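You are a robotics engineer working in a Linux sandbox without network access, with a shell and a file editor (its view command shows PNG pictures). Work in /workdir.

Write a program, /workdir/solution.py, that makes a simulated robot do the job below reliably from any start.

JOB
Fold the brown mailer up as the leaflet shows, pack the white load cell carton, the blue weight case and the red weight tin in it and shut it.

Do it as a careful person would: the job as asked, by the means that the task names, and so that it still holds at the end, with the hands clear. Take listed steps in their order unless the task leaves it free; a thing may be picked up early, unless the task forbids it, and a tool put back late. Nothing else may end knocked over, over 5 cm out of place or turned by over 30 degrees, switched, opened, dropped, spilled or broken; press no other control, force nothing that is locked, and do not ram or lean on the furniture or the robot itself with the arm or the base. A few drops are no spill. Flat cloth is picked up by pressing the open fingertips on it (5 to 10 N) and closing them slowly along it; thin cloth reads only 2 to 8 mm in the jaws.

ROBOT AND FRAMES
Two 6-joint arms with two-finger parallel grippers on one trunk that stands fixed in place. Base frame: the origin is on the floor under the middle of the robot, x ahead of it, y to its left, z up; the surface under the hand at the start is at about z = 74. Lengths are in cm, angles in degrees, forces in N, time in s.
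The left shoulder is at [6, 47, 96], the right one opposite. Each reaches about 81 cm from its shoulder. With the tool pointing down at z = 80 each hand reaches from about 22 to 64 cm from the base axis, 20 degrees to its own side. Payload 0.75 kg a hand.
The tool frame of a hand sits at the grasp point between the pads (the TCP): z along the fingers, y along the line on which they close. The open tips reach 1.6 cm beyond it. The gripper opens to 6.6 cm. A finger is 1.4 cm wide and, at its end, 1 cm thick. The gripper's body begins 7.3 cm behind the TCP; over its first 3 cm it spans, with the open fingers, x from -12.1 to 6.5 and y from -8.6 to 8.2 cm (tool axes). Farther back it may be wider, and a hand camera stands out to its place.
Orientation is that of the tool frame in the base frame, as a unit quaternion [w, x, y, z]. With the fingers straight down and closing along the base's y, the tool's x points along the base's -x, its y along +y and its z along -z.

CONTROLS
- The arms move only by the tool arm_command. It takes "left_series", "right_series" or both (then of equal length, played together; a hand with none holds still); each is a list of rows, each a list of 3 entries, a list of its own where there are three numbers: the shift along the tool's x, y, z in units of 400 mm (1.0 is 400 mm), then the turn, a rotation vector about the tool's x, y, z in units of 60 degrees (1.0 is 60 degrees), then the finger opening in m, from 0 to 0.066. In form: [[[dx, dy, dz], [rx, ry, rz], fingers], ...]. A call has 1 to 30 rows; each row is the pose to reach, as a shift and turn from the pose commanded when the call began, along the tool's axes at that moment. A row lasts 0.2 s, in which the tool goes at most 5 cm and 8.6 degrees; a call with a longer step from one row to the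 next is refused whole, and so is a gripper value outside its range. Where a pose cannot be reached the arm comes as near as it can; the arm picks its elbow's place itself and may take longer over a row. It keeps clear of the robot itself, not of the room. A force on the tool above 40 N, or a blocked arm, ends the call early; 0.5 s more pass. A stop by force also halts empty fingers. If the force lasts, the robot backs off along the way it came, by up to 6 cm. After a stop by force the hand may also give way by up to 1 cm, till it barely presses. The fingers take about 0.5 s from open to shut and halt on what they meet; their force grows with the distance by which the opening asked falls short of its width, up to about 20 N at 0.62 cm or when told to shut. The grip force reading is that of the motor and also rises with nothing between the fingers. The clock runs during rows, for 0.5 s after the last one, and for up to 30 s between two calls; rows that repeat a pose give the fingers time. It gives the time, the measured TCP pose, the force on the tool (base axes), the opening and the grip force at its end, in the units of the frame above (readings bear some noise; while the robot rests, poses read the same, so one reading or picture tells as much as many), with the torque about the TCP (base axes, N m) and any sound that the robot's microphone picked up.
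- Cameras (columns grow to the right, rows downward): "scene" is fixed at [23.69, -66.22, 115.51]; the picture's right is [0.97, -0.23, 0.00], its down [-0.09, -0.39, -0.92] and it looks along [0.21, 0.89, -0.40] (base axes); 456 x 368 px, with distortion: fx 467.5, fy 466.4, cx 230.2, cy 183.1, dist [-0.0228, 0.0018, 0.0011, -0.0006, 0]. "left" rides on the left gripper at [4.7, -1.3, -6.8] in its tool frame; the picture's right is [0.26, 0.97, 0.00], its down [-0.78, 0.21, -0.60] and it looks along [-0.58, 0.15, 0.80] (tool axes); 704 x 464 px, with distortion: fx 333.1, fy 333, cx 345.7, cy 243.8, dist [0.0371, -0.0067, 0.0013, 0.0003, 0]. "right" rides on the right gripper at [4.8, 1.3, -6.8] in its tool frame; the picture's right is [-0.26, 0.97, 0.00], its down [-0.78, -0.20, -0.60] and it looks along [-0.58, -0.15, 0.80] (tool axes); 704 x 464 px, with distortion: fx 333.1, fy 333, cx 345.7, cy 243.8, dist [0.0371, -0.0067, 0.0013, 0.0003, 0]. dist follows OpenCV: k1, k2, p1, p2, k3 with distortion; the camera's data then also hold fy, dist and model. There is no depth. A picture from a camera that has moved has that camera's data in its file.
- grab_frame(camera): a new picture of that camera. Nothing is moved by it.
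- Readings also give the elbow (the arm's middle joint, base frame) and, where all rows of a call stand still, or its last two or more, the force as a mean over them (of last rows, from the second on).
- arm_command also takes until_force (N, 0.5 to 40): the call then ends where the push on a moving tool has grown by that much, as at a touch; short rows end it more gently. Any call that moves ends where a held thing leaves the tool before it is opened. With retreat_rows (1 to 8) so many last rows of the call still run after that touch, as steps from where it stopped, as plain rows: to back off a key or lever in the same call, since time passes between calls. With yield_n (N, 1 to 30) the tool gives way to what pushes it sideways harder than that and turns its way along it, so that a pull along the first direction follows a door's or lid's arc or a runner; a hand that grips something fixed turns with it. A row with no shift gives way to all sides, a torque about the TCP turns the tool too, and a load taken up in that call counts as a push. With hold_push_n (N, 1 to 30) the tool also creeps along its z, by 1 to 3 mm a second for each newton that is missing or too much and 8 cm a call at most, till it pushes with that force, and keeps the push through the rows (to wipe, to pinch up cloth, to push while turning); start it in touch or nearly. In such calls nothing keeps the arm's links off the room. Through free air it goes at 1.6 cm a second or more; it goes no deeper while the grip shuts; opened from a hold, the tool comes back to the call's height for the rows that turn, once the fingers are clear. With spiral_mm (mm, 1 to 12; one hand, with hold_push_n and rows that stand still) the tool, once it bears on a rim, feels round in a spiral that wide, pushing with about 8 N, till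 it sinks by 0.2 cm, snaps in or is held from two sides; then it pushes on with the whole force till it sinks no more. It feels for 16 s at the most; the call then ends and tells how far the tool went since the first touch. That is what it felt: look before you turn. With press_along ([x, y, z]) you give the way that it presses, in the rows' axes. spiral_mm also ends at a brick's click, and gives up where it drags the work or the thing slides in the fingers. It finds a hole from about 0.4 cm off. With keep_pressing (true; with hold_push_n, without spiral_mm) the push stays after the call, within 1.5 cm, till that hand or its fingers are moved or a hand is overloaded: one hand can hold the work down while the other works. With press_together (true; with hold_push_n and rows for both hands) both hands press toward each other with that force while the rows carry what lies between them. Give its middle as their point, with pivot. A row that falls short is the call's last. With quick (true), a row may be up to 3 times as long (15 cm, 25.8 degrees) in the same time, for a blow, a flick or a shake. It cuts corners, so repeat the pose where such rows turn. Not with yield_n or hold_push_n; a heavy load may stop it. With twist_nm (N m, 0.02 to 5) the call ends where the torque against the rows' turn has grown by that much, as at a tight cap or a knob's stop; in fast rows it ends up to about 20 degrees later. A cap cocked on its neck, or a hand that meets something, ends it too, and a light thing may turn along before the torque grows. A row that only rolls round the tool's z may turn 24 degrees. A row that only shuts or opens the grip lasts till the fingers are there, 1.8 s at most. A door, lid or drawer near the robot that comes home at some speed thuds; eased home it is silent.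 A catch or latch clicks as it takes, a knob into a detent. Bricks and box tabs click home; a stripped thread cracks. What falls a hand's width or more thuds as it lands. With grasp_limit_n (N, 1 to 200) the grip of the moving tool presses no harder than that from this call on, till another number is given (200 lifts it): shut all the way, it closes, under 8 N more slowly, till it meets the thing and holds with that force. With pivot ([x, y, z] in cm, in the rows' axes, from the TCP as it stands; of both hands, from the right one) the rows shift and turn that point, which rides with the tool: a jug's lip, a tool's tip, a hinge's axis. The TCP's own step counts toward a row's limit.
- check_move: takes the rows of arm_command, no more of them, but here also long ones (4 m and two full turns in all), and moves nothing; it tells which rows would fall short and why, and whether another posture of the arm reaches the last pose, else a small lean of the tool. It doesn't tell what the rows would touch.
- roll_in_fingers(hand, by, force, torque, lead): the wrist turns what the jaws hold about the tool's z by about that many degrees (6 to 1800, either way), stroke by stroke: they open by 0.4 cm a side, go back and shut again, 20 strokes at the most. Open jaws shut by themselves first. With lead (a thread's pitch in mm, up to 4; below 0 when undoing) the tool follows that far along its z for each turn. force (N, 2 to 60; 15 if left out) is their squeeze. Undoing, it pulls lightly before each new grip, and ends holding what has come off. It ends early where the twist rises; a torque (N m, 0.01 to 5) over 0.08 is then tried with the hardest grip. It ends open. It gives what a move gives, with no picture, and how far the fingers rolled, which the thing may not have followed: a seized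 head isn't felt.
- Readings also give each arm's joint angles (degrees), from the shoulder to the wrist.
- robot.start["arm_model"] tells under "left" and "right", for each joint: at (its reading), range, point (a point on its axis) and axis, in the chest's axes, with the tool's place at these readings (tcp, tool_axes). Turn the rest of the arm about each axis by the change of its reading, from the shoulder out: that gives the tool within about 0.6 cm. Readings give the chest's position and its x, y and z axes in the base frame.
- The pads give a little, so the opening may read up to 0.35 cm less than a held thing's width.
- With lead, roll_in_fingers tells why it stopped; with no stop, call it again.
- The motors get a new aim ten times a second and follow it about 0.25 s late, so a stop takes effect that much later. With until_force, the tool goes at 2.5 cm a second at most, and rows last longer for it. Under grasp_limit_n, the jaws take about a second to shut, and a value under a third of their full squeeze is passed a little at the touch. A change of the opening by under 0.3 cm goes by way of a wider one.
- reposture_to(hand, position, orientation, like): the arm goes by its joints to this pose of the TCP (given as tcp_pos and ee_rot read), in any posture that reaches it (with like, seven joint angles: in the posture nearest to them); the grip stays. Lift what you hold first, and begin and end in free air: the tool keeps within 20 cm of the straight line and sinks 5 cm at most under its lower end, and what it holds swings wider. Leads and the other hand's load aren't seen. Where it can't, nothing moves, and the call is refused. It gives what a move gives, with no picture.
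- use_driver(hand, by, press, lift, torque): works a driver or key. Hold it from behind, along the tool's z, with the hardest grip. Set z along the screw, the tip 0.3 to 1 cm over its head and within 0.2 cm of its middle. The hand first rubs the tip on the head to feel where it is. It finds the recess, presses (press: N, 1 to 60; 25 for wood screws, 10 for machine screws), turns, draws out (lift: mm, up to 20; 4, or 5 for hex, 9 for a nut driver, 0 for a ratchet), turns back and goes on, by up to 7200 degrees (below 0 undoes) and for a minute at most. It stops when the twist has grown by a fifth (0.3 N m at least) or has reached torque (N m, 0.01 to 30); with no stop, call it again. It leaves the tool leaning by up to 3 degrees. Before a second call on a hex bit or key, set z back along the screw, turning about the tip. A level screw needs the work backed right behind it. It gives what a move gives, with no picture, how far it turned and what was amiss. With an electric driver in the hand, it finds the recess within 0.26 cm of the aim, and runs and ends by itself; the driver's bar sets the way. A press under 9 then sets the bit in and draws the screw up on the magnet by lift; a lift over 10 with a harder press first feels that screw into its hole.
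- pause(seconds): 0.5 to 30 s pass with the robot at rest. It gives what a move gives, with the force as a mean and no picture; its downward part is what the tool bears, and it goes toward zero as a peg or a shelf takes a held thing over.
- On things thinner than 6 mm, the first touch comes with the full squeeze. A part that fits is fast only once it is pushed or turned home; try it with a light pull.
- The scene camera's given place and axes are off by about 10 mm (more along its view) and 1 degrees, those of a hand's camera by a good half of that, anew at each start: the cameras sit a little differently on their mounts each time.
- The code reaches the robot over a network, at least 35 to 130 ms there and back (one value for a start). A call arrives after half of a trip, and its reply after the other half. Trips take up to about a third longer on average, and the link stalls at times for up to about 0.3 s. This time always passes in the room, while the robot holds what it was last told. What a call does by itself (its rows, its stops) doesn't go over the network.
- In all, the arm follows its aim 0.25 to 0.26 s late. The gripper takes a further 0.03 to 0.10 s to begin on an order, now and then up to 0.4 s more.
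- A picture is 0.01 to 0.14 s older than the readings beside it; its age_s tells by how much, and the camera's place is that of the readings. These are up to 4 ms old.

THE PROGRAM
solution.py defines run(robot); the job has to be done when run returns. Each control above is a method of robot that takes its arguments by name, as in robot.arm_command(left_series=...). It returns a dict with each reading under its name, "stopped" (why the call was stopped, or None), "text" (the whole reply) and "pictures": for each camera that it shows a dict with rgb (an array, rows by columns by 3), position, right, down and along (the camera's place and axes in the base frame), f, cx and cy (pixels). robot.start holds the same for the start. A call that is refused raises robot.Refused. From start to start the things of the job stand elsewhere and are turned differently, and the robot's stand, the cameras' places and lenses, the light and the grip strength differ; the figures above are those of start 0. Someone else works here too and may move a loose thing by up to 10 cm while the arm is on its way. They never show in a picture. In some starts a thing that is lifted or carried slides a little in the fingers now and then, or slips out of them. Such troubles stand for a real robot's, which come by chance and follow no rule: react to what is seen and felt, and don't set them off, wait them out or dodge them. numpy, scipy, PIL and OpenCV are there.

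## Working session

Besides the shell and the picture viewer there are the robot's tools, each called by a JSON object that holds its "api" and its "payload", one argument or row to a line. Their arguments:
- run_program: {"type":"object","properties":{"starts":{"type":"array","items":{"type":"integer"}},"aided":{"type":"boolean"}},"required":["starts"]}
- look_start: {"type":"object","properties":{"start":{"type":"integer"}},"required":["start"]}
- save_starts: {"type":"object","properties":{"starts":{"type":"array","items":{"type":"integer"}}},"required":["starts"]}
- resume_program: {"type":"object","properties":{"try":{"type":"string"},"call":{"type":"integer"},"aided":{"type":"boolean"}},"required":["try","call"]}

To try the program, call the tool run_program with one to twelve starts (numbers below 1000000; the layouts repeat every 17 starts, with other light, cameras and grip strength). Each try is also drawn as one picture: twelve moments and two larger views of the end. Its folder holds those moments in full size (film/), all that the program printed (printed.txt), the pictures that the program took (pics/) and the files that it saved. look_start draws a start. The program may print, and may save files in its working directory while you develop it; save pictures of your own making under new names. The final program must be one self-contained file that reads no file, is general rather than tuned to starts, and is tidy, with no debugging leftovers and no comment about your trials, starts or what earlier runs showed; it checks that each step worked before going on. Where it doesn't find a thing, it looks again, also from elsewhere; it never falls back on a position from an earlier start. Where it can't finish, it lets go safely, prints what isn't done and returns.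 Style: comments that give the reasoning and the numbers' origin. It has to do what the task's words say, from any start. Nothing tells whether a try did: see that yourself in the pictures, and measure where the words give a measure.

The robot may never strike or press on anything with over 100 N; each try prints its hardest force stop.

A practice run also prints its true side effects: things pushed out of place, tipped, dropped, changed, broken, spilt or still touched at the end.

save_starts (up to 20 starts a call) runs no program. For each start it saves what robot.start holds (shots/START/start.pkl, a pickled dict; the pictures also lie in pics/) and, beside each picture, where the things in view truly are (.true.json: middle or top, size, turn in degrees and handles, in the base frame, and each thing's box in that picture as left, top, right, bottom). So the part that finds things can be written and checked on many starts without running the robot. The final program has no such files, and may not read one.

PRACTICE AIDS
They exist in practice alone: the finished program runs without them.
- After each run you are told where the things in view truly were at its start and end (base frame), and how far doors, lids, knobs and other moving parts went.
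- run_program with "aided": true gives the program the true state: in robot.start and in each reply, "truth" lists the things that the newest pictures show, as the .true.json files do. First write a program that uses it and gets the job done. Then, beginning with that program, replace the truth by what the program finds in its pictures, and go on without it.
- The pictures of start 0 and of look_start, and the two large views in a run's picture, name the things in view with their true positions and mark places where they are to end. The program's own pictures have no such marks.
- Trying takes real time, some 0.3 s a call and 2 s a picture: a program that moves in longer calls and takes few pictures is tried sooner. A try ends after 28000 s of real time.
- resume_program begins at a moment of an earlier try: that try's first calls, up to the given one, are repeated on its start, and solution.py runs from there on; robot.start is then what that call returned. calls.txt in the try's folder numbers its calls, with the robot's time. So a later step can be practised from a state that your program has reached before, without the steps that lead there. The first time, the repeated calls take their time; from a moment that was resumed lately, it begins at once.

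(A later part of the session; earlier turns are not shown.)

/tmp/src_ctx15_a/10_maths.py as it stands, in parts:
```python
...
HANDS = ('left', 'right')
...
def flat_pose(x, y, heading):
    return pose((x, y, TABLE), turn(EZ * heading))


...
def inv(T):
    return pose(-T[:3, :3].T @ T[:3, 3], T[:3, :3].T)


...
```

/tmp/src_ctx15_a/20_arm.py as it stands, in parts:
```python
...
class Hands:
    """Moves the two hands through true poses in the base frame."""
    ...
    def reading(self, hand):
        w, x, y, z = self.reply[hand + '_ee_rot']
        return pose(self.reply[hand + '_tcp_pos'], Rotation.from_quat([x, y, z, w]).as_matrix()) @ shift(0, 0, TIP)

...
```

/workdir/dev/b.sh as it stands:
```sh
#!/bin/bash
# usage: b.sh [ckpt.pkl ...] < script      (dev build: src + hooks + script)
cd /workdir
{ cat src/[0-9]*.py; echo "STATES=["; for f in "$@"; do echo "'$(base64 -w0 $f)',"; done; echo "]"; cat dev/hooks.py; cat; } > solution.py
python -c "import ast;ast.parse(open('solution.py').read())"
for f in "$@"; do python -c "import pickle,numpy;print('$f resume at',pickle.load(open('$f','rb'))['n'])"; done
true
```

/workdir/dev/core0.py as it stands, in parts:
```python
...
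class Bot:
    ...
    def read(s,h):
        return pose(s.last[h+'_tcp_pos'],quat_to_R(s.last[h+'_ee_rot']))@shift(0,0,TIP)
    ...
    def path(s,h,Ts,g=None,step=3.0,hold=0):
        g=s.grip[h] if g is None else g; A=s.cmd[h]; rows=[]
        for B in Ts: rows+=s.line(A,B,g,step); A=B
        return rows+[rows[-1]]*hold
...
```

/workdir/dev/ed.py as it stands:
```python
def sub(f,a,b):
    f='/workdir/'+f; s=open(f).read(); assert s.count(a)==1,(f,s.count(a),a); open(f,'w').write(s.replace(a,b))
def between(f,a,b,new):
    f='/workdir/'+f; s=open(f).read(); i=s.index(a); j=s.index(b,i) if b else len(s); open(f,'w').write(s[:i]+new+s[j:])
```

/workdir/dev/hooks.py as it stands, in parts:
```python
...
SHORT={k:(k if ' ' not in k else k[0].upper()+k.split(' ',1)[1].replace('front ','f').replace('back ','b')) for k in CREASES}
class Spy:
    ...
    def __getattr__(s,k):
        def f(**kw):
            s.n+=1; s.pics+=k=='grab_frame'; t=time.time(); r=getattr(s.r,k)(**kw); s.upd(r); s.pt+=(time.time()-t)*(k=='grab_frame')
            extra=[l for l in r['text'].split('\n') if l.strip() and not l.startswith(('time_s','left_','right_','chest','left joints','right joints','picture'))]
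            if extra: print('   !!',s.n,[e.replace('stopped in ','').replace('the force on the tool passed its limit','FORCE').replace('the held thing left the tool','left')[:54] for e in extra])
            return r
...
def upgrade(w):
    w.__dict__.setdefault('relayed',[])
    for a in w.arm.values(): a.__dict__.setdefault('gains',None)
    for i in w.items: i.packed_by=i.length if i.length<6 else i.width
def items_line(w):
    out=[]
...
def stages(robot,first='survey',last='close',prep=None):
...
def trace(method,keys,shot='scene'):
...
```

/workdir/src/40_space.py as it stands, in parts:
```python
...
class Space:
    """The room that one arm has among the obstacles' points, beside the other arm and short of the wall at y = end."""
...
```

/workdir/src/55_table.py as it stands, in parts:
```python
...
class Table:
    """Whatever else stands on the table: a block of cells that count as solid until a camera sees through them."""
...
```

{"api": "run_program", "payload": {
  "starts": [3,10,12,2],
  "aided": true
}}

```text
start 3: the program ran to its end; ended at 102 s after 48 calls; force stops 0; side effects: none; picture: runs/077_start3/film.png
truly, at the start (base frame, cm): brown mailer middle [48.9, 13.7, 74.1], turned 34.0 degrees; white load cell carton middle [55.8, -3.9, 74.8], turned -131.0 degrees; brown mailer inside top [48.6, 14.0, 74.3], turned 34.0 degrees; blue weight case middle [42.9, -12.8, 74.8], turned -116.0 degrees; red weight tin middle [50.7, -19.6, 74.8], turned 115.0 degrees; blue spacer middle [41.5, -29.0, 74.6], turned -86.0 degrees; bar load cell middle [34.0, -33.5, 76.5], turned -90.0 degrees; thumb nut middle [49.0, -29.0, 74.7], turned 0.0 degrees; brown mailer left back ear middle [35.1, 14.6, 74.1], turned to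 0.0 degrees (shut 90.0, open 0.0); blue spacer middle [41.5, -37.5, 74.6], turned -95.0 degrees; brown mailer left lid wing middle [31.2, 22.4, 74.1], turned to 0.0 degrees (shut 90.0, open 0.0); brown mailer back wall middle [44.1, 20.8, 74.1], turned to -0.0 degrees (shut 90.0, open 0.0); brown mailer lid middle [39.5, 27.8, 74.1], turned to -0.0 degrees (shut 90.0, open 0.0); thumb nut middle [49.0, -37.0, 74.7], turned 0.0 degrees; brown mailer left front ear middle [44.4, 0.6, 74.1], turned to -0.0 degrees (shut 90.0, open 0.0); overload stop middle [56.5, -29.0, 74.6], turned -90.0 degrees
truly, at the end (base frame, cm): brown mailer middle [48.9, 13.7, 74.1], turned 34.0 degrees; white load cell carton middle [55.8, -3.9, 74.8], turned -131.0 degrees; brown mailer inside top [48.6, 14.0, 74.3], turned 34.0 degrees; blue weight case middle [42.9, -12.8, 74.8], turned -116.0 degrees; red weight tin middle [50.7, -19.6, 74.8], turned 115.0 degrees; brown mailer left inner wall middle [33.7, 3.6, 74.1], turned to 0.0 degrees (shut 90.0, open 0.0); brown mailer left back ear middle [35.1, 14.6, 74.1], turned to 0.0 degrees (shut 90.0, open 0.0); brown mailer left wall top middle [36.4, 5.4, 74.1], turned to 0.0 degrees (shut 90.0, open 0.0); brown mailer left lid wing middle [31.2, 22.4, 74.1], turned to 0.0 degrees (shut 90.0, open 0.0); brown mailer left outer wall middle [39.1, 7.2, 74.1], turned to -0.0 degrees (shut 90.0, open 0.0); brown mailer left front ear middle [44.4, 0.6, 74.1], turned to -0.0 degrees (shut 90.0, open 0.0); brown mailer back wall middle [44.1, 20.8, 74.1], turned to -0.0 degrees (shut 90.0, open 0.0); brown mailer lid middle [39.5, 27.8, 74.1], turned to -0.0 degrees (shut 90.0, open 0.0); brown mailer tuck flap middle [35.0, 34.5, 74.1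], turned to -0.0 degrees (shut 90.0, open 0.0); brown mailer right lid wing middle [47.6, 33.3, 74.1], turned to 0.0 degrees (shut 90.0, open 0.0); brown mailer front wall middle [53.6, 6.6, 74.1], turned to 0.0 degrees (shut 90.0, open 0.0)
truly, parts that move: brown mailer left back ear turns from 90 (shut) to 0 (open) degrees: 0 at the start, 0 to 0 on the way, 0 at the end; brown mailer left lid wing turns from 90 (shut) to 0 (open) degrees: 0 at the start, 0 to 0 on the way, 0 at the end; brown mailer back wall turns from 90 (shut) to 0 (open) degrees: -0 at the start, -0 to -0 on the way, -0 at the end; brown mailer lid turns from 90 (shut) to 0 (open) degrees: -0 at the start, -0 to -0 on the way, -0 at the end; brown mailer left front ear turns from 90 (shut) to 0 (open) degrees: -0 at the start, -0 to -0 on the way, -0 at the end; brown mailer left outer wall turns from 90 (shut) to 0 (open) degrees: -0 at the start, -0 to -0 on the way, -0 at the end; brown mailer left wall top turns from 90 (shut) to 0 (open) degrees: 0 at the start, 0 to 0 on the way, 0 at the end; brown mailer tuck flap turns from 90 (shut) to 0 (open) degrees: -0 at the start, -0 to -0 on the way, -0 at the end
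   !! 5 ['taken']
   !! 7 ['taken']
   !! 10 ['taken']
   !! 12 ['taken']
   !! 14 ['taken']
   !! 16 ['taken']
   !! 18 ['taken']
   !! 21 ['taken']
   !! 24 ['taken']
   !! 27 ['taken']
   !! 29 ['taken']
   !! 31 ['taken']
   !! 33 ['taken']
   !! 36 ['taken']
   !! 39 ['taken']
   !! 41 ['taken']
   !! 44 ['taken']
   !! 46 ['taken']
   !! 48 ['taken']
end 62 edge 27 top 53.2 cols [39 39 39 39 39 39 39 39 39 39 37  0  0  0  0  0  0  0  0  0  0  0  0  0] [('balance base', [41.5, -57.0, 76.8])] 12 [-0.1 -0.1 -0.4]

start 10: the program ran to its end; ended at 115 s after 49 calls; force stops 0; side effects: none; picture: runs/077_start10/film.png
truly, at the start (base frame, cm): brown mailer middle [39.3, 18.3, 74.1], turned -147.0 degrees; white load cell carton middle [56.7, -13.1, 74.8], turned -17.0 degrees; brown mailer inside top [39.5, 18.0, 74.3], turned -147.0 degrees; blue weight case middle [43.9, -14.2, 74.8], turned -169.0 degrees; red weight tin middle [35.3, -10.7, 74.8], turned -28.0 degrees; brown mailer right lid wing middle [40.4, -1.3, 74.1], turned to 0.0 degrees (shut 90.0, open 0.0); brown mailer left outer wall middle [49.2, 24.7, 74.1], turned to -0.0 degrees (shut 90.0, open 0.0); brown mailer left front ear middle [43.9, 31.4, 74.1], turned to -0.0 degrees (shut 90.0, open 0.0); brown mailer front wall middle [34.7, 25.5, 74.1], turned to 0.0 degrees (shut 90.0, open 0.0); brown mailer left wall top middle [51.9, 26.5, 74.1], turned to 0.0 degrees (shut 90.0, open 0.0); brown mailer left inner wall middle [54.5, 28.2, 74.1], turned to 0.0 degrees (shut 90.0, open 0.0); brown mailer left back ear middle [53.1, 17.3, 74.1], turned to 0.0 degrees (shut 90.0, open 0.0); brown mailer right back ear middle [34.7, 5.3, 74.1], turned to 0.0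 degrees (shut 90.0, open 0.0); brown mailer back wall middle [44.0, 11.1, 74.1], turned to -0.0 degrees (shut 90.0, open 0.0); blue spacer middle [36.5, -29.0, 74.6], turned -86.0 degrees; brown mailer right front ear middle [25.5, 19.4, 74.1], turned to -0.0 degrees (shut 90.0, open 0.0)
truly, at the end (base frame, cm): brown mailer middle [39.3, 18.3, 74.1], turned -147.0 degrees; white load cell carton middle [56.7, -13.1, 74.8], turned -17.0 degrees; brown mailer inside top [39.5, 18.0, 74.3], turned -147.0 degrees; blue weight case middle [43.9, -14.2, 74.8], turned -169.0 degrees; red weight tin middle [35.3, -10.7, 74.8], turned -28.0 degrees; brown mailer right back ear middle [34.7, 5.3, 74.1], turned to 0.0 degrees (shut 90.0, open 0.0); brown mailer right lid wing middle [40.4, -1.3, 74.1], turned to 0.0 degrees (shut 90.0, open 0.0); brown mailer right wall top middle [26.7, 10.1, 74.1], turned to 0.0 degrees (shut 90.0, open 0.0); brown mailer right outer wall middle [29.5, 11.9, 74.1], turned to -0.0 degrees (shut 90.0, open 0.0); brown mailer right inner wall middle [24.1, 8.4, 74.1], turned to 0.0 degrees (shut 90.0, open 0.0); brown mailer back wall middle [44.0, 11.1, 74.1], turned to -0.0 degrees (shut 90.0, open 0.0); brown mailer lid middle [48.6, 4.1, 74.1], turned to -0.0 degrees (shut 90.0, open 0.0); brown mailer right front ear middle [25.5, 19.4, 74.1], turned to -0.0 degrees (shut 90.0, open 0.0); brown mailer tuck flap middle [52.9, -2.6, 74.1], turned to -0.0 degrees (shut 90.0, open 0.0); brown mailer front wall middle [34.7, 25.5, 74.1], turned to 0.0 degrees (shut 90.0, open 0.0); brown mailer left lid wing middle [56.8, 9.4, 74.1], turned to 0.0 degrees (shut 90.0, open 0.0)
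truly, parts that move: brown mailer right lid wing turns from 90 (shut) to 0 (open) degrees: 0 at the start, 0 to 0 on the way, 0 at the end; brown mailer left outer wall turns from 90 (shut) to 0 (open) degrees: -0 at the start, -0 to -0 on the way, -0 at the end; brown mailer left front ear turns from 90 (shut) to 0 (open) degrees: -0 at the start, -0 to -0 on the way, -0 at the end; brown mailer front wall turns from 90 (shut) to 0 (open) degrees: 0 at the start, 0 to 0 on the way, 0 at the end; brown mailer left wall top turns from 90 (shut) to 0 (open) degrees: 0 at the start, 0 to 0 on the way, 0 at the end; brown mailer left inner wall turns from 90 (shut) to 0 (open) degrees: 0 at the start, 0 to 0 on the way, 0 at the end; brown mailer left back ear turns from 90 (shut) to 0 (open) degrees: 0 at the start, 0 to 0 on the way, 0 at the end; brown mailer right back ear turns from 90 (shut) to 0 (open) degrees: 0 at the start, 0 to 0 on the way, 0 at the end
   !! 5 ['taken']
   !! 7 ['taken']
   !! 10 ['taken']
   !! 12 ['taken']
   !! 14 ['taken']
   !! 16 ['taken']
   !! 18 ['taken']
   !! 21 ['taken']
   !! 24 ['taken']
   !! 28 ['taken']
   !! 30 ['taken']
   !! 32 ['taken']
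   !! 34 ['taken']
   !! 37 ['taken']
   !! 40 ['taken']
   !! 42 ['taken']
   !! 45 ['taken']
   !! 47 ['taken']
   !! 49 ['taken']
end 61 edge 22 top 53.2 cols [44 44 44 44 44 44 44 44 44 44  0  0  0  0  0  0  0  0  0  0  0  0  0  0] [('balance base', [36.5, -57.0, 76.8])] 12 [-0.3  0.1  0.2]

start 12: the program ran to its end; ended at 94 s after 46 calls; force stops 0; side effects: none; picture: runs/077_start12/film.png
truly, at the start (base frame, cm): brown mailer middle [35.0, 32.6, 74.1], turned -122.0 degrees; white load cell carton middle [47.3, -9.5, 74.8], turned 36.0 degrees; brown mailer inside top [35.4, 32.4, 74.3], turned -122.0 degrees; blue weight case middle [28.9, -9.1, 74.8], turned 147.0 degrees; red weight tin middle [37.0, 0.9, 74.8], turned -141.0 degrees; brown mailer back wall middle [42.3, 28.0, 74.1], turned to -0.0 degrees (shut 90.0, open 0.0); brown mailer right outer wall middle [28.8, 22.7, 74.1], turned to -0.0 degrees (shut 90.0, open 0.0); brown mailer front wall middle [27.8, 37.2, 74.1], turned to 0.0 degrees (shut 90.0, open 0.0); brown mailer right back ear middle [36.3, 18.8, 74.1], turned to 0.0 degrees (shut 90.0, open 0.0); brown mailer left outer wall middle [41.3, 42.5, 74.1], turned to -0.0 degrees (shut 90.0, open 0.0); brown mailer right wall top middle [27.1, 19.9, 74.1], turned to 0.0 degrees (shut 90.0, open 0.0); brown mailer left back ear middle [48.0, 37.4, 74.1], turned to 0.0 degrees (shut 90.0, open 0.0); brown mailer right front ear middle [22.1, 27.8, 74.1], turned to -0.0 degrees (shut 90.0, open 0.0); brown mailer right inner wall middle [25.4, 17.2, 74.1], turned to 0.0 degrees (shut 90.0, open 0.0); brown mailer lid middle [49.4, 23.6, 74.1], turned to -0.0 degrees (shut 90.0, open 0.0); blue spacer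 middle [36.5, -19.0, 74.6], turned -86.0 degrees
truly, at the end (base frame, cm): brown mailer middle [35.0, 32.6, 74.1], turned -122.0 degrees; white load cell carton middle [47.3, -9.5, 74.8], turned 36.0 degrees; brown mailer inside top [35.4, 32.4, 74.3], turned -122.0 degrees; blue weight case middle [28.9, -9.1, 74.8], turned 147.0 degrees; red weight tin middle [37.0, 0.9, 74.8], turned -141.0 degrees; brown mailer right lid wing middle [44.2, 15.2, 74.1], turned to 0.0 degrees (shut 90.0, open 0.0); brown mailer right back ear middle [36.3, 18.8, 74.1], turned to 0.0 degrees (shut 90.0, open 0.0); brown mailer right inner wall middle [25.4, 17.2, 74.1], turned to 0.0 degrees (shut 90.0, open 0.0); brown mailer right wall top middle [27.1, 19.9, 74.1], turned to 0.0 degrees (shut 90.0, open 0.0); brown mailer right outer wall middle [28.8, 22.7, 74.1], turned to -0.0 degrees (shut 90.0, open 0.0); brown mailer lid middle [49.4, 23.6, 74.1], turned to -0.0 degrees (shut 90.0, open 0.0); brown mailer tuck flap middle [56.2, 19.3, 74.1], turned to -0.0 degrees (shut 90.0, open 0.0); brown mailer back wall middle [42.3, 28.0, 74.1], turned to -0.0 degrees (shut 90.0, open 0.0); brown mailer left front ear middle [33.8, 46.4, 74.1], turned to -0.0 degrees (shut 90.0, open 0.0); blue spacer middle [36.5, -19.0, 74.6], turned -86.0 degrees; thumb nut middle [44.0, -19.0, 74.7], turned 0.0 degrees
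truly, parts that move: brown mailer back wall turns from 90 (shut) to 0 (open) degrees: -0 at the start, -0 to -0 on the way, -0 at the end; brown mailer right outer wall turns from 90 (shut) to 0 (open) degrees: -0 at the start, -0 to -0 on the way, -0 at the end; brown mailer front wall turns from 90 (shut) to 0 (open) degrees: 0 at the start, 0 to 0 on the way, 0 at the end; brown mailer right back ear turns from 90 (shut) to 0 (open) degrees: 0 at the start, 0 to 0 on the way, 0 at the end; brown mailer left outer wall turns from 90 (shut) to 0 (open) degrees: -0 at the start, -0 to -0 on the way, -0 at the end; brown mailer right wall top turns from 90 (shut) to 0 (open) degrees: 0 at the start, 0 to 0 on the way, 0 at the end; brown mailer left back ear turns from 90 (shut) to 0 (open) degrees: 0 at the start, 0 to 0 on the way, 0 at the end; brown mailer right front ear turns from 90 (shut) to 0 (open) degrees: -0 at the start, -0 to -0 on the way, -0 at the end
   !! 5 ['taken']
   !! 7 ['taken']
   !! 10 ['taken']
   !! 12 ['taken']
   !! 14 ['taken']
   !! 16 ['taken']
   !! 18 ['taken']
   !! 21 ['taken']
   !! 23 ['taken']
   !! 26 ['taken']
   !! 28 ['taken']
   !! 30 ['taken']
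   !! 32 ['taken']
   !! 35 ['taken']
   !! 38 ['taken']
   !! 40 ['taken']
   !! 42 ['taken']
   !! 44 ['taken']
   !! 46 ['taken']
end 71 edge 22 top 53.2 cols [40 44 44 44 44 44 44 44 44 44 44 44 44 44 44 44 44 44 44 44  0  1  0  0] [('balance base', [36.5, -47.0, 76.8])] 12 [-0.2 -0.2 -0.2]

start 2: the program ran to its end; ended at 94 s after 46 calls; force stops 0; side effects: none; picture: runs/077_start2/film.png
truly, at the start (base frame, cm): brown mailer middle [35.5, 30.7, 74.1], turned -105.0 degrees; white load cell carton middle [57.3, 8.0, 74.8], turned -110.0 degrees; brown mailer inside top [35.9, 30.6, 74.3], turned -105.0 degrees; blue weight case middle [28.6, -8.8, 74.8], turned 27.0 degrees; red weight tin middle [43.5, -1.4, 74.8], turned -45.0 degrees; blue spacer middle [36.5, -19.0, 74.6], turned -86.0 degrees; thumb nut middle [44.0, -19.0, 74.7], turned 0.0 degrees; brown mailer right inner wall middle [30.7, 13.1, 74.1], turned to 0.0 degrees (shut 90.0, open 0.0); bar load cell middle [29.0, -23.5, 76.5], turned -90.0 degrees; brown mailer front wall middle [27.3, 32.9, 74.1], turned to 0.0 degrees (shut 90.0, open 0.0); brown mailer right wall top middle [31.6, 16.2, 74.1], turned to 0.0 degrees (shut 90.0, open 0.0); overload stop middle [51.5, -19.0, 74.6], turned -90.0 degrees; brown mailer left front ear middle [30.3, 43.5, 74.1], turned to -0.0 degrees (shut 90.0, open 0.0); brown mailer right back ear middle [40.7, 17.8, 74.1], turned to 0.0 degrees (shut 90.0, open 0.0); blue spacer middle [36.5, -27.5, 74.6], turned -95.0 degrees; brown mailer left outer wall middle [38.7, 42.0, 74.1], turned to -0.0 degrees (shut 90.0, open 0.0)
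truly, at the end (base frame, cm): brown mailer middle [35.5, 30.7, 74.1], turned -105.0 degrees; white load cell carton middle [57.3, 8.0, 74.8], turned -110.0 degrees; brown mailer inside top [35.9, 30.6, 74.3], turned -105.0 degrees; blue weight case middle [28.6, -8.8, 74.8], turned 27.0 degrees; red weight tin middle [43.5, -1.4, 74.8], turned -45.0 degrees; brown mailer right wall top middle [31.6, 16.2, 74.1], turned to 0.0 degrees (shut 90.0, open 0.0); brown mailer right inner wall middle [30.7, 13.1, 74.1], turned to 0.0 degrees (shut 90.0, open 0.0); brown mailer right outer wall middle [32.4, 19.3, 74.1], turned to -0.0 degrees (shut 90.0, open 0.0); brown mailer right front ear middle [24.5, 22.3, 74.1], turned to -0.0 degrees (shut 90.0, open 0.0); brown mailer right back ear middle [40.7, 17.8, 74.1], turned to 0.0 degrees (shut 90.0, open 0.0); brown mailer front wall middle [27.3, 32.9, 74.1], turned to 0.0 degrees (shut 90.0, open 0.0); brown mailer back wall middle [43.8, 28.4, 74.1], turned to -0.0 degrees (shut 90.0, open 0.0); brown mailer right lid wing middle [49.4, 16.7, 74.1], turned to 0.0 degrees (shut 90.0, open 0.0); brown mailer left front ear middle [30.3, 43.5, 74.1], turned to -0.0 degrees (shut 90.0, open 0.0); brown mailer left outer wall middle [38.7, 42.0, 74.1], turned to -0.0 degrees (shut 90.0, open 0.0); brown mailer left wall top middle [39.5, 45.1, 74.1], turned to 0.0 degrees (shut 90.0, open 0.0)
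truly, parts that move: brown mailer right inner wall turns from 90 (shut) to 0 (open) degrees: 0 at the start, 0 to 0 on the way, 0 at the end; brown mailer front wall turns from 90 (shut) to 0 (open) degrees: 0 at the start, 0 to 0 on the way, 0 at the end; brown mailer right wall top turns from 90 (shut) to 0 (open) degrees: 0 at the start, 0 to 0 on the way, 0 at the end; brown mailer left front ear turns from 90 (shut) to 0 (open) degrees: -0 at the start, -0 to -0 on the way, -0 at the end; brown mailer right back ear turns from 90 (shut) to 0 (open) degrees: 0 at the start, 0 to 0 on the way, 0 at the end; brown mailer left outer wall turns from 90 (shut) to 0 (open) degrees: -0 at the start, -0 to -0 on the way, -0 at the end; brown mailer right front ear turns from 90 (shut) to 0 (open) degrees: -0 at the start, -0 to -0 on the way, -0 at the end; brown mailer right outer wall turns from 90 (shut) to 0 (open) degrees: -0 at the start, -0 to -0 on the way, -0 at the end
   !! 5 ['taken']
   !! 7 ['taken']
   !! 10 ['taken']
   !! 12 ['taken']
   !! 14 ['taken']
   !! 16 ['taken']
   !! 18 ['taken']
   !! 21 ['taken']
   !! 23 ['taken']
   !! 26 ['taken']
   !! 28 ['taken']
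   !! 30 ['taken']
   !! 32 ['taken']
   !! 35 ['taken']
   !! 38 ['taken']
   !! 40 ['taken']
   !! 42 ['taken']
   !! 44 ['taken']
   !! 46 ['taken']
end 71 edge 22 top 53.2 cols [44 44 44 44 44 44 44 44 44 44 44 44 44 44 44 44 44 44 44 44  0  0  0  0] [('balance base', [36.5, -47.0, 76.8])] 12 [ 0.  -0.2 -0.3]
```

```bash
cd /workdir; sed -i "s/'right joints','picture'))/'right joints','picture','taken'))/" dev/hooks.py
python - <<'E'
import glob,os
L=[l.split() for l in open('/workdir/runs/074_start148/calls.txt')]
g=[l for l in L if l[-1]=='grab_frame']
p=sorted(os.path.basename(f) for f in glob.glob('/workdir/runs/074_start148/pics/*.png'))[3:]
print(len(g),len(p))
for a,b in list(zip(g,p))[-16:]: print(a[:2],b)
print(' '.join(f"{l[0]}:{l[1]}{l[-1][0]}" for l in L[-135:]))
E
ls runs/074_start148/film; cat runs/074_start148/printed.txt
```

```text
72 72
['445', '957.3'] 497_right.png
['453', '973.8'] 505_right.png
['455', '981.6'] 507_right.png
['457', '991.1'] 510_right.png
['459', '1005.8'] 512_right.png
['466', '1031.7'] 519_right.png
['468', '1036.6'] 521_right.png
['487', '1071.0'] 541_right.png
['489', '1093.2'] 543_right.png
['496', '1111.4'] 551_right.png
['498', '1116.8'] 553_right.png
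['515', '1143.9'] 570_right.png
['523', '1160.3'] 578_right.png
['525', '1167.3'] 581_right.png
['527', '1175.6'] 583_right.png
['529', '1185.5'] 585_right.png
396:865.2g 397:866.6a 398:868.5a 399:869.9a 400:871.9a 401:875.0a 402:875.0g 403:885.0a 404:886.3a 405:887.7a 406:888.6a 407:890.2a 408:893.2a 409:893.3g 410:902.6a 411:903.7a 412:904.9a 413:907.9a 414:909.6a 415:911.0a 416:912.2a 417:915.1a 418:916.9a 419:922.5a 420:923.7a 421:925.1a 422:926.0a 423:927.4a 424:928.7a 425:931.3a 426:932.9a 427:934.5a 428:936.0a 429:937.6a 430:939.2a 431:940.4a 432:941.5a 433:942.7a 434:943.9a 435:945.0a 436:946.7a 437:947.9a 438:949.2a 439:950.3a 440:952.0a 441:953.2a 442:954.9a 443:956.0a 444:957.2a 445:957.3g 446:958.7a 447:960.2a 448:964.5a 449:966.4a 450:967.8a 451:969.7a 452:973.8a 453:973.8g 454:981.6a 455:981.6g 456:991.1a 457:991.1g 458:1005.7a 459:1005.8g 460:1024.3a 461:1025.7a 462:1027.1a 463:1028.2a 464:1029.8a 465:1031.6a 466:1031.7g 467:1036.5a 468:1036.6g 469:1041.4a 470:1043.0a 471:1044.9a 472:1046.2a 473:1047.8a 474:1048.8a 475:1050.2a 476:1052.1a 477:1053.5a 478:1055.1a 479:1055.8r 480:1060.1a 481:1061.6a 482:1063.5a 483:1065.2a 484:1067.1a 485:1069.1r 486:1071.0a 487:1071.0g 488:1093.2a 489:1093.2g 490:1103.4a 491:1104.8a 492:1106.1a 493:1107.1a 494:1108.7a 495:1111.3a 496:1111.4g 497:1116.7a 498:1116.8g 499:1123.3a 500:1125.2a 501:1126.4a 502:1127.6a 503:1128.8a 504:1130.0a 505:1131.1a 506:1132.8a 507:1134.6a 508:1135.8a 509:1136.9a 510:1138.6a 511:1139.7a 512:1141.4a 513:1142.7a 514:1143.9a 515:1143.9g 516:1145.8a 517:1147.6a 518:1151.6a 519:1153.6a 520:1155.0a 521:1157.2a 522:1160.2a 523:1160.3g 524:1167.2a 525:1167.3g 526:1175.6a 527:1175.6g 528:1185.5a 529:1185.5g 530:1197.4a
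00_0s.png
01_43s.png
02_85s.png
03_125s.png
04_190s.png
05_268s.png
06_371s.png
07_525s.png
08_741s.png
09_885s.png
10_1045s.png
11_1197s.png
While trying to lock the right wall: the right flap has slipped off the finger.
While trying to lock the right wall: the right wall does not roll in.
While trying to lock the right wall: the right hand cannot reach that far.
While trying to lock the right wall: the right hand cannot reach that far.
Stopped: could not lock the right wall. Not done: lock the side walls, move the box, pack the three things, crease the lid's flaps, get the wings in, shut the lid.
```

```bash
cd /workdir; dev/b.sh <<'E'
def run(robot):
    s=Spy(robot); w=Hands(s)
    for c in ('scene','right','left'): s.grab_frame(camera=c)
    print(s.place,s.tilt,{SHORT[k]:round(v) for k,v in s.ang.items()})
    for h in HANDS: print(h,(inv(flat_pose(*s.place))@w.reading(h))[:3,3].round(2),robot.start[h+'_force'])
E
```

```text
(no output)
```

{"api": "resume_program", "payload": {
  "try": "074_start148",
  "call": 428,
  "aided": true
}}

```text
start 148: the program ran to its end; ended at 936 s after 3 calls; force stops 0; side effects: order box is still touched; order box left front ear is still touched; order box left back ear is still touched; order box right inner is still touched; picture: runs/078_start148/film.png
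truly, at the start (base frame, cm): brown mailer middle [35.0, 32.6, 74.1], turned -122.0 degrees; white load cell carton middle [47.3, -9.5, 74.8], turned 36.0 degrees; brown mailer inside top [35.4, 32.4, 74.3], turned -122.0 degrees; blue weight case middle [28.9, -9.1, 74.8], turned 147.0 degrees; red weight tin middle [37.0, 0.9, 74.8], turned -141.0 degrees; blue spacer middle [36.5, -19.0, 74.6], turned -86.0 degrees; thumb nut middle [44.0, -19.0, 74.7], turned 0.0 degrees; brown mailer right lid wing middle [44.2, 15.2, 74.1], turned to 0.0 degrees (shut 90.0, open 0.0); brown mailer front wall middle [27.8, 37.2, 74.1], turned to 0.0 degrees (shut 90.0, open 0.0); brown mailer right back ear middle [36.3, 18.8, 74.1], turned to 0.0 degrees (shut 90.0, open 0.0); brown mailer left outer wall middle [41.3, 42.5, 74.1], turned to -0.0 degrees (shut 90.0, open 0.0); brown mailer left front ear middle [33.8, 46.4, 74.1], turned to -0.0 degrees (shut 90.0, open 0.0); brown mailer right inner wall middle [25.4, 17.2, 74.1], turned to 0.0 degrees (shut 90.0, open 0.0); bar load cell middle [29.0, -23.5, 76.5], turned -90.0 degrees; brown mailer left wall top middle [43.0, 45.3, 74.1], turned to 0.0 degrees (shut 90.0, open 0.0); brown mailer back wall middle [42.3, 28.0, 74.1], turned to -0.0 degrees (shut 90.0, open 0.0)
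truly, at the end (base frame, cm): brown mailer middle [40.0, 8.3, 74.1], turned -87.0 degrees; white load cell carton middle [56.1, -23.2, 74.8], turned 90.0 degrees; brown mailer inside top [40.4, 8.3, 74.3], turned -87.0 degrees; blue weight case middle [57.9, 42.0, 74.8], turned -120.0 degrees; red weight tin middle [29.3, 53.9, 74.8], turned -65.0 degrees; brown mailer right inner wall middle [40.8, -9.4, 76.2], turned to 11.8 degrees (shut 90.0, open 0.0); brown mailer left front ear middle [36.6, 16.6, 76.8], turned to 90.3 degrees (shut 90.0, open 0.0); brown mailer left back ear middle [43.0, 17.2, 77.1], turned to 84.1 degrees (shut 90.0, open 0.0); brown mailer left outer wall middle [39.5, 20.0, 74.2], turned to 0.1 degrees (shut 90.0, open 0.0); brown mailer front wall middle [34.5, 8.1, 77.0], turned to 92.3 degrees (shut 90.0, open 0.0); thumb nut middle [44.0, -19.0, 74.7], turned 0.0 degrees; brown mailer right wall top middle [40.7, -6.6, 74.7], turned to 12.1 degrees (shut 90.0, open 0.0); brown mailer back wall middle [45.9, 8.6, 77.1], turned to 86.4 degrees (shut 90.0, open 0.0); blue spacer middle [36.5, -19.0, 74.6], turned -86.0 degrees; brown mailer left wall top middle [39.4, 23.3, 74.2], turned to 0.1 degrees (shut 90.0, open 0.0); brown mailer right outer wall middle [40.6, -3.4, 74.4], turned to 4.8 degrees (shut 90.0, open 0.0)
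truly, parts that move: brown mailer right lid wing turns from 90 (shut) to 0 (open) degrees: 0 at the start, 0 to 0.5 on the way, 0.3 at the end; brown mailer front wall turns from 90 (shut) to 0 (open) degrees: 0 at the start, 0 to 145.1 on the way, 92.3 at the end; brown mailer right back ear turns from 90 (shut) to 0 (open) degrees: 0 at the start, -73.3 to 151.3 on the way, 90.6 at the end; brown mailer left outer wall turns from 90 (shut) to 0 (open) degrees: -0 at the start, -0 to 0.1 on the way, 0.1 at the end; brown mailer left front ear turns from 90 (shut) to 0 (open) degrees: -0 at the start, -19.7 to 149.6 on the way, 90.3 at the end; brown mailer right inner wall turns from 90 (shut) to 0 (open) degrees: 0 at the start, 0 to 11.8 on the way, 11.8 at the end; brown mailer left wall top turns from 90 (shut) to 0 (open) degrees: 0 at the start, 0 to 0.3 on the way, 0.1 at the end; brown mailer back wall turns from 90 (shut) to 0 (open) degrees: -0 at the start, -0.1 to 159.3 on the way, 86.4 at the end
[40.   8.3  3. ] 0 {'Rinner': 12, 'Lfear': 90, 'Lbear': 84, 'Louter': 0, 'front': 92, 'back': 86, 'Ltop': 0, 'Router': 5, 'Rtop': 12}
left [-0.01  4.15  0.58] [-0.2, 8.0, 21.5]
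right [  0.06 -21.01   2.96] [1.6, -3.0, 0.3]
```

{"api": "resume_program", "payload": {
  "try": "074_start148",
  "call": 435,
  "aided": true
}}

```text
start 148: the program ran to its end; ended at 945 s after 3 calls; force stops 0; side effects: order box is still touched; order box left front ear is still touched; order box right inner is still touched; picture: runs/079_start148/film.png
truly, at the start (base frame, cm): brown mailer middle [35.0, 32.6, 74.1], turned -122.0 degrees; white load cell carton middle [47.3, -9.5, 74.8], turned 36.0 degrees; brown mailer inside top [35.4, 32.4, 74.3], turned -122.0 degrees; blue weight case middle [28.9, -9.1, 74.8], turned 147.0 degrees; red weight tin middle [37.0, 0.9, 74.8], turned -141.0 degrees; blue spacer middle [36.5, -19.0, 74.6], turned -86.0 degrees; thumb nut middle [44.0, -19.0, 74.7], turned 0.0 degrees; brown mailer right lid wing middle [44.2, 15.2, 74.1], turned to 0.0 degrees (shut 90.0, open 0.0); brown mailer front wall middle [27.8, 37.2, 74.1], turned to 0.0 degrees (shut 90.0, open 0.0); brown mailer right back ear middle [36.3, 18.8, 74.1], turned to 0.0 degrees (shut 90.0, open 0.0); brown mailer left outer wall middle [41.3, 42.5, 74.1], turned to -0.0 degrees (shut 90.0, open 0.0); brown mailer left front ear middle [33.8, 46.4, 74.1], turned to -0.0 degrees (shut 90.0, open 0.0); brown mailer right inner wall middle [25.4, 17.2, 74.1], turned to 0.0 degrees (shut 90.0, open 0.0); bar load cell middle [29.0, -23.5, 76.5], turned -90.0 degrees; brown mailer left wall top middle [43.0, 45.3, 74.1], turned to 0.0 degrees (shut 90.0, open 0.0); brown mailer back wall middle [42.3, 28.0, 74.1], turned to -0.0 degrees (shut 90.0, open 0.0)
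truly, at the end (base frame, cm): brown mailer middle [40.0, 8.3, 74.1], turned -88.0 degrees; white load cell carton middle [56.1, -23.2, 74.8], turned 90.0 degrees; brown mailer inside top [40.4, 8.3, 74.3], turned -88.0 degrees; blue weight case middle [57.9, 42.0, 74.8], turned -120.0 degrees; red weight tin middle [29.3, 53.9, 74.8], turned -65.0 degrees; brown mailer right inner wall middle [40.6, -4.4, 82.6], turned to 5.0 degrees (shut 90.0, open 0.0); brown mailer right wall top middle [40.5, -3.4, 79.6], turned to 6.1 degrees (shut 90.0, open 0.0); brown mailer left front ear middle [36.6, 16.6, 76.8], turned to 90.3 degrees (shut 90.0, open 0.0); brown mailer left back ear middle [43.0, 17.2, 77.1], turned to 83.6 degrees (shut 90.0, open 0.0); brown mailer left outer wall middle [39.5, 20.0, 74.2], turned to 0.1 degrees (shut 90.0, open 0.0); brown mailer front wall middle [34.5, 8.0, 77.0], turned to 92.1 degrees (shut 90.0, open 0.0); brown mailer right outer wall middle [40.5, -1.9, 76.7], turned to 61.9 degrees (shut 90.0, open 0.0); brown mailer back wall middle [45.9, 8.5, 77.1], turned to 86.4 degrees (shut 90.0, open 0.0); brown mailer right front ear middle [37.4, -0.4, 76.8], turned to 88.5 degrees (shut 90.0, open 0.0); brown mailer right back ear middle [43.7, 0.0, 77.1], turned to 90.6 degrees (shut 90.0, open 0.0); brown mailer left wall top middle [39.4, 23.3, 74.2], turned to 0.1 degrees (shut 90.0, open 0.0)
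truly, parts that move: brown mailer right lid wing turns from 90 (shut) to 0 (open) degrees: 0 at the start, 0 to 0 on the way, 0 at the end; brown mailer front wall turns from 90 (shut) to 0 (open) degrees: 0 at the start, 0 to 92.3 on the way, 92.1 at the end; brown mailer right back ear turns from 90 (shut) to 0 (open) degrees: 0 at the start, 0 to 90.6 on the way, 90.6 at the end; brown mailer left outer wall turns from 90 (shut) to 0 (open) degrees: -0 at the start, -0 to 0.1 on the way, 0.1 at the end; brown mailer left front ear turns from 90 (shut) to 0 (open) degrees: -0 at the start, -0 to 90.3 on the way, 90.3 at the end; brown mailer right inner wall turns from 90 (shut) to 0 (open) degrees: 0 at the start, 0 to 13.4 on the way, 5 at the end; brown mailer left wall top turns from 90 (shut) to 0 (open) degrees: 0 at the start, 0 to 0.1 on the way, 0.1 at the end; brown mailer back wall turns from 90 (shut) to 0 (open) degrees: -0 at the start, -0 to 86.4 on the way, 86.4 at the end
[40.   8.3  2. ] 0 {'Rinner': 5, 'Rtop': 6, 'Lfear': 90, 'Lbear': 84, 'Louter': 0, 'front': 92, 'back': 86, 'Router': 62, 'Rfear': 88, 'Rbear': 91, 'Ltop': 0}
left [-0.09  4.12  0.58] [-0.6, 4.0, 20.9]
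right [  0.31 -13.65   8.16] [-3.6, -5.9, 2.3]
```

{"api": "resume_program", "payload": {
  "try": "074_start148",
  "call": 440,
  "aided": true
}}

```text
start 148: the program ran to its end; ended at 952 s after 3 calls; force stops 0; side effects: order box is still touched; order box left front ear is still touched; order box right inner is still touched; picture: runs/080_start148/film.png
truly, at the start (base frame, cm): brown mailer middle [35.0, 32.6, 74.1], turned -122.0 degrees; white load cell carton middle [47.3, -9.5, 74.8], turned 36.0 degrees; brown mailer inside top [35.4, 32.4, 74.3], turned -122.0 degrees; blue weight case middle [28.9, -9.1, 74.8], turned 147.0 degrees; red weight tin middle [37.0, 0.9, 74.8], turned -141.0 degrees; blue spacer middle [36.5, -19.0, 74.6], turned -86.0 degrees; thumb nut middle [44.0, -19.0, 74.7], turned 0.0 degrees; brown mailer right lid wing middle [44.2, 15.2, 74.1], turned to 0.0 degrees (shut 90.0, open 0.0); brown mailer front wall middle [27.8, 37.2, 74.1], turned to 0.0 degrees (shut 90.0, open 0.0); brown mailer right back ear middle [36.3, 18.8, 74.1], turned to 0.0 degrees (shut 90.0, open 0.0); brown mailer left outer wall middle [41.3, 42.5, 74.1], turned to -0.0 degrees (shut 90.0, open 0.0); brown mailer left front ear middle [33.8, 46.4, 74.1], turned to -0.0 degrees (shut 90.0, open 0.0); brown mailer right inner wall middle [25.4, 17.2, 74.1], turned to 0.0 degrees (shut 90.0, open 0.0); bar load cell middle [29.0, -23.5, 76.5], turned -90.0 degrees; brown mailer left wall top middle [43.0, 45.3, 74.1], turned to 0.0 degrees (shut 90.0, open 0.0); brown mailer back wall middle [42.3, 28.0, 74.1], turned to -0.0 degrees (shut 90.0, open 0.0)
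truly, at the end (base frame, cm): brown mailer middle [40.0, 8.3, 74.1], turned -87.0 degrees; white load cell carton middle [56.1, -23.2, 74.8], turned 90.0 degrees; brown mailer inside top [40.4, 8.3, 74.3], turned -87.0 degrees; red weight tin middle [29.3, 53.9, 74.8], turned -65.0 degrees; brown mailer right wall top middle [40.4, -0.3, 80.2], turned to 37.0 degrees (shut 90.0, open 0.0); brown mailer right inner wall middle [40.3, 2.1, 82.3], turned to 12.0 degrees (shut 90.0, open 0.0); brown mailer left front ear middle [36.6, 16.6, 76.8], turned to 90.9 degrees (shut 90.0, open 0.0); brown mailer left back ear middle [43.0, 17.2, 77.1], turned to 83.6 degrees (shut 90.0, open 0.0); brown mailer right outer wall middle [40.4, -0.5, 77.1], turned to 90.5 degrees (shut 90.0, open 0.0); brown mailer left outer wall middle [39.5, 20.0, 74.2], turned to 0.1 degrees (shut 90.0, open 0.0); brown mailer front wall middle [34.5, 8.0, 77.0], turned to 92.0 degrees (shut 90.0, open 0.0); brown mailer back wall middle [45.9, 8.5, 77.1], turned to 86.4 degrees (shut 90.0, open 0.0); brown mailer right lid wing middle [50.9, -1.1, 83.3], turned to 0.3 degrees (shut 90.0, open 0.0); brown mailer left wall top middle [39.4, 23.3, 74.2], turned to 0.1 degrees (shut 90.0, open 0.0); brown mailer left inner wall middle [39.2, 26.4, 74.2], turned to -0.1 degrees (shut 90.0, open 0.0); brown mailer lid middle [50.4, 8.7, 83.2], turned to -49.4 degrees (shut 90.0, open 0.0)
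truly, parts that move: brown mailer right lid wing turns from 90 (shut) to 0 (open) degrees: 0 at the start, 0 to 0.3 on the way, 0.3 at the end; brown mailer front wall turns from 90 (shut) to 0 (open) degrees: 0 at the start, 0 to 92.2 on the way, 92 at the end; brown mailer right back ear turns from 90 (shut) to 0 (open) degrees: 0 at the start, 0 to 90.7 on the way, 90.7 at the end; brown mailer left outer wall turns from 90 (shut) to 0 (open) degrees: -0 at the start, -0 to 0.1 on the way, 0.1 at the end; brown mailer left front ear turns from 90 (shut) to 0 (open) degrees: -0 at the start, -0 to 90.9 on the way, 90.9 at the end; brown mailer right inner wall turns from 90 (shut) to 0 (open) degrees: 0 at the start, 0 to 12 on the way, 12 at the end; brown mailer left wall top turns from 90 (shut) to 0 (open) degrees: 0 at the start, 0 to 0.1 on the way, 0.1 at the end; brown mailer back wall turns from 90 (shut) to 0 (open) degrees: -0 at the start, -0 to 86.4 on the way, 86.4 at the end
[40.   8.3  3. ] 0 {'Rtop': 37, 'Rinner': 12, 'Lfear': 91, 'Lbear': 84, 'Router': 90, 'Rbear': 91, 'Rfear': 90, 'Louter': 0, 'front': 92, 'back': 86, 'Rwing': 0, 'Ltop': 0, 'Linner': 0, 'lid': -49}
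left [-0.01  4.12  0.57] [-0.7, 2.1, 20.7]
right [ 0.2  -9.53  7.46] [-7.1, -8.9, 4.0]
```

{"api": "resume_program", "payload": {
  "try": "074_start148",
  "call": 443,
  "aided": true
}}

```text
start 148: the program ran to its end; ended at 957 s after 3 calls; force stops 0; side effects: order box is still touched; order box left front ear is still touched; order box right inner is still touched; picture: runs/081_start148/film.png
truly, at the start (base frame, cm): brown mailer middle [35.0, 32.6, 74.1], turned -122.0 degrees; white load cell carton middle [47.3, -9.5, 74.8], turned 36.0 degrees; brown mailer inside top [35.4, 32.4, 74.3], turned -122.0 degrees; blue weight case middle [28.9, -9.1, 74.8], turned 147.0 degrees; red weight tin middle [37.0, 0.9, 74.8], turned -141.0 degrees; blue spacer middle [36.5, -19.0, 74.6], turned -86.0 degrees; thumb nut middle [44.0, -19.0, 74.7], turned 0.0 degrees; brown mailer right lid wing middle [44.2, 15.2, 74.1], turned to 0.0 degrees (shut 90.0, open 0.0); brown mailer front wall middle [27.8, 37.2, 74.1], turned to 0.0 degrees (shut 90.0, open 0.0); brown mailer right back ear middle [36.3, 18.8, 74.1], turned to 0.0 degrees (shut 90.0, open 0.0); brown mailer left outer wall middle [41.3, 42.5, 74.1], turned to -0.0 degrees (shut 90.0, open 0.0); brown mailer left front ear middle [33.8, 46.4, 74.1], turned to -0.0 degrees (shut 90.0, open 0.0); brown mailer right inner wall middle [25.4, 17.2, 74.1], turned to 0.0 degrees (shut 90.0, open 0.0); bar load cell middle [29.0, -23.5, 76.5], turned -90.0 degrees; brown mailer left wall top middle [43.0, 45.3, 74.1], turned to 0.0 degrees (shut 90.0, open 0.0); brown mailer back wall middle [42.3, 28.0, 74.1], turned to -0.0 degrees (shut 90.0, open 0.0)
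truly, at the end (base frame, cm): brown mailer middle [40.0, 8.3, 74.1], turned -87.0 degrees; white load cell carton middle [56.1, -23.2, 74.8], turned 90.0 degrees; brown mailer inside top [40.4, 8.3, 74.3], turned -87.0 degrees; red weight tin middle [29.3, 53.9, 74.8], turned -65.0 degrees; brown mailer right wall top middle [40.4, -0.2, 80.1], turned to 68.3 degrees (shut 90.0, open 0.0); brown mailer right inner wall middle [40.3, 3.0, 80.6], turned to 13.2 degrees (shut 90.0, open 0.0); brown mailer right outer wall middle [40.4, -0.5, 77.1], turned to 90.4 degrees (shut 90.0, open 0.0); brown mailer left front ear middle [36.6, 16.6, 76.8], turned to 90.9 degrees (shut 90.0, open 0.0); brown mailer left back ear middle [43.0, 17.2, 77.1], turned to 83.6 degrees (shut 90.0, open 0.0); brown mailer front wall middle [34.5, 8.0, 77.0], turned to 92.0 degrees (shut 90.0, open 0.0); brown mailer left outer wall middle [39.5, 20.0, 74.2], turned to 0.1 degrees (shut 90.0, open 0.0); brown mailer back wall middle [45.9, 8.5, 77.1], turned to 86.4 degrees (shut 90.0, open 0.0); brown mailer left wall top middle [39.4, 23.3, 74.2], turned to 0.1 degrees (shut 90.0, open 0.0); brown mailer right lid wing middle [50.9, -1.1, 83.3], turned to 0.3 degrees (shut 90.0, open 0.0); brown mailer left inner wall middle [39.2, 26.4, 74.2], turned to -0.1 degrees (shut 90.0, open 0.0); brown mailer lid middle [50.4, 8.7, 83.2], turned to -49.4 degrees (shut 90.0, open 0.0)
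truly, parts that move: brown mailer right lid wing turns from 90 (shut) to 0 (open) degrees: 0 at the start, 0 to 0.3 on the way, 0.3 at the end; brown mailer front wall turns from 90 (shut) to 0 (open) degrees: 0 at the start, 0 to 92 on the way, 92 at the end; brown mailer right back ear turns from 90 (shut) to 0 (open) degrees: 0 at the start, 0 to 0 on the way, 0 at the end; brown mailer left outer wall turns from 90 (shut) to 0 (open) degrees: -0 at the start, -0 to 0.1 on the way, 0.1 at the end; brown mailer left front ear turns from 90 (shut) to 0 (open) degrees: -0 at the start, -0 to 90.9 on the way, 90.9 at the end; brown mailer right inner wall turns from 90 (shut) to 0 (open) degrees: 0 at the start, 0 to 13.2 on the way, 13.2 at the end; brown mailer left wall top turns from 90 (shut) to 0 (open) degrees: 0 at the start, 0 to 0.1 on the way, 0.1 at the end; brown mailer back wall turns from 90 (shut) to 0 (open) degrees: -0 at the start, -0 to 86.4 on the way, 86.4 at the end
[40.   8.3  3. ] 0 {'Rtop': 68, 'Rinner': 13, 'Router': 90, 'Lfear': 91, 'Lbear': 84, 'Louter': 0, 'front': 92, 'back': 86, 'Ltop': 0, 'Rwing': 0, 'Linner': 0, 'lid': -49}
left [-0.01  4.12  0.57] [-1.1, 0.8, 18.3]
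right [ 0.23 -9.01  6.21] [-8.4, -11.5, 5.9]
```

```bash
cd /workdir; python - <<'E'
import cv2,glob,numpy as np
ims=[]
for r in ('079','080','081'):
    fs=sorted(glob.glob(f'runs/{r}_start148/pics/*.png'))[-3:]
    ims.append(np.hstack([cv2.resize(cv2.imread(f),(470,320)) for f in fs]))
cv2.imwrite('/tmp/a.png',np.vstack(ims))
E
```

```text
(no output)
```

View /tmp/a.png

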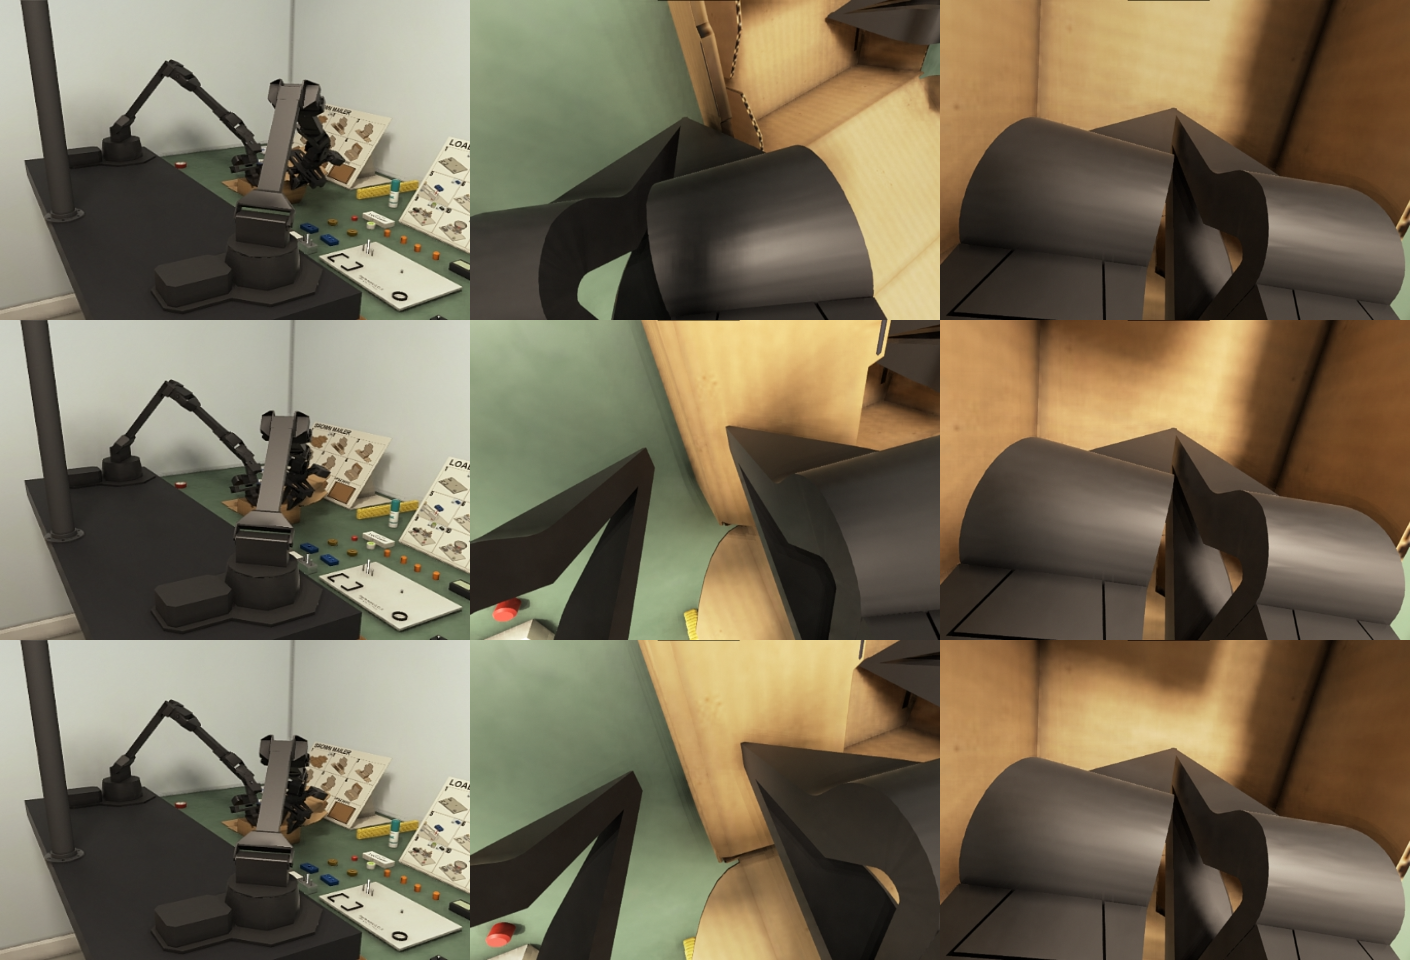

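```bash
cd /workdir; python - <<'E'
exec(open('dev/ed.py').read())
sub('dev/hooks.py',"    w.__dict__.setdefault('relayed',[])\n","""    w.__dict__.setdefault('relayed',[])
    if w.table.mat.shape!=Table().mat.shape:
        t=Table(); n=w.table.mat.shape[1]; t.mat[:,:n]=w.table.mat; t.solid[:,:,:n]=w.table.solid; w.table=t
""")
E
dev/b.sh runs/072_start138/ck_ears.pkl <<'E'
trace('raise_side','Router Rtop Rinner Louter Ltop Linner')
def run(robot): stages(robot,'sides','sides')
E
```

```text
runs/072_start138/ck_ears.pkl resume at 342
```

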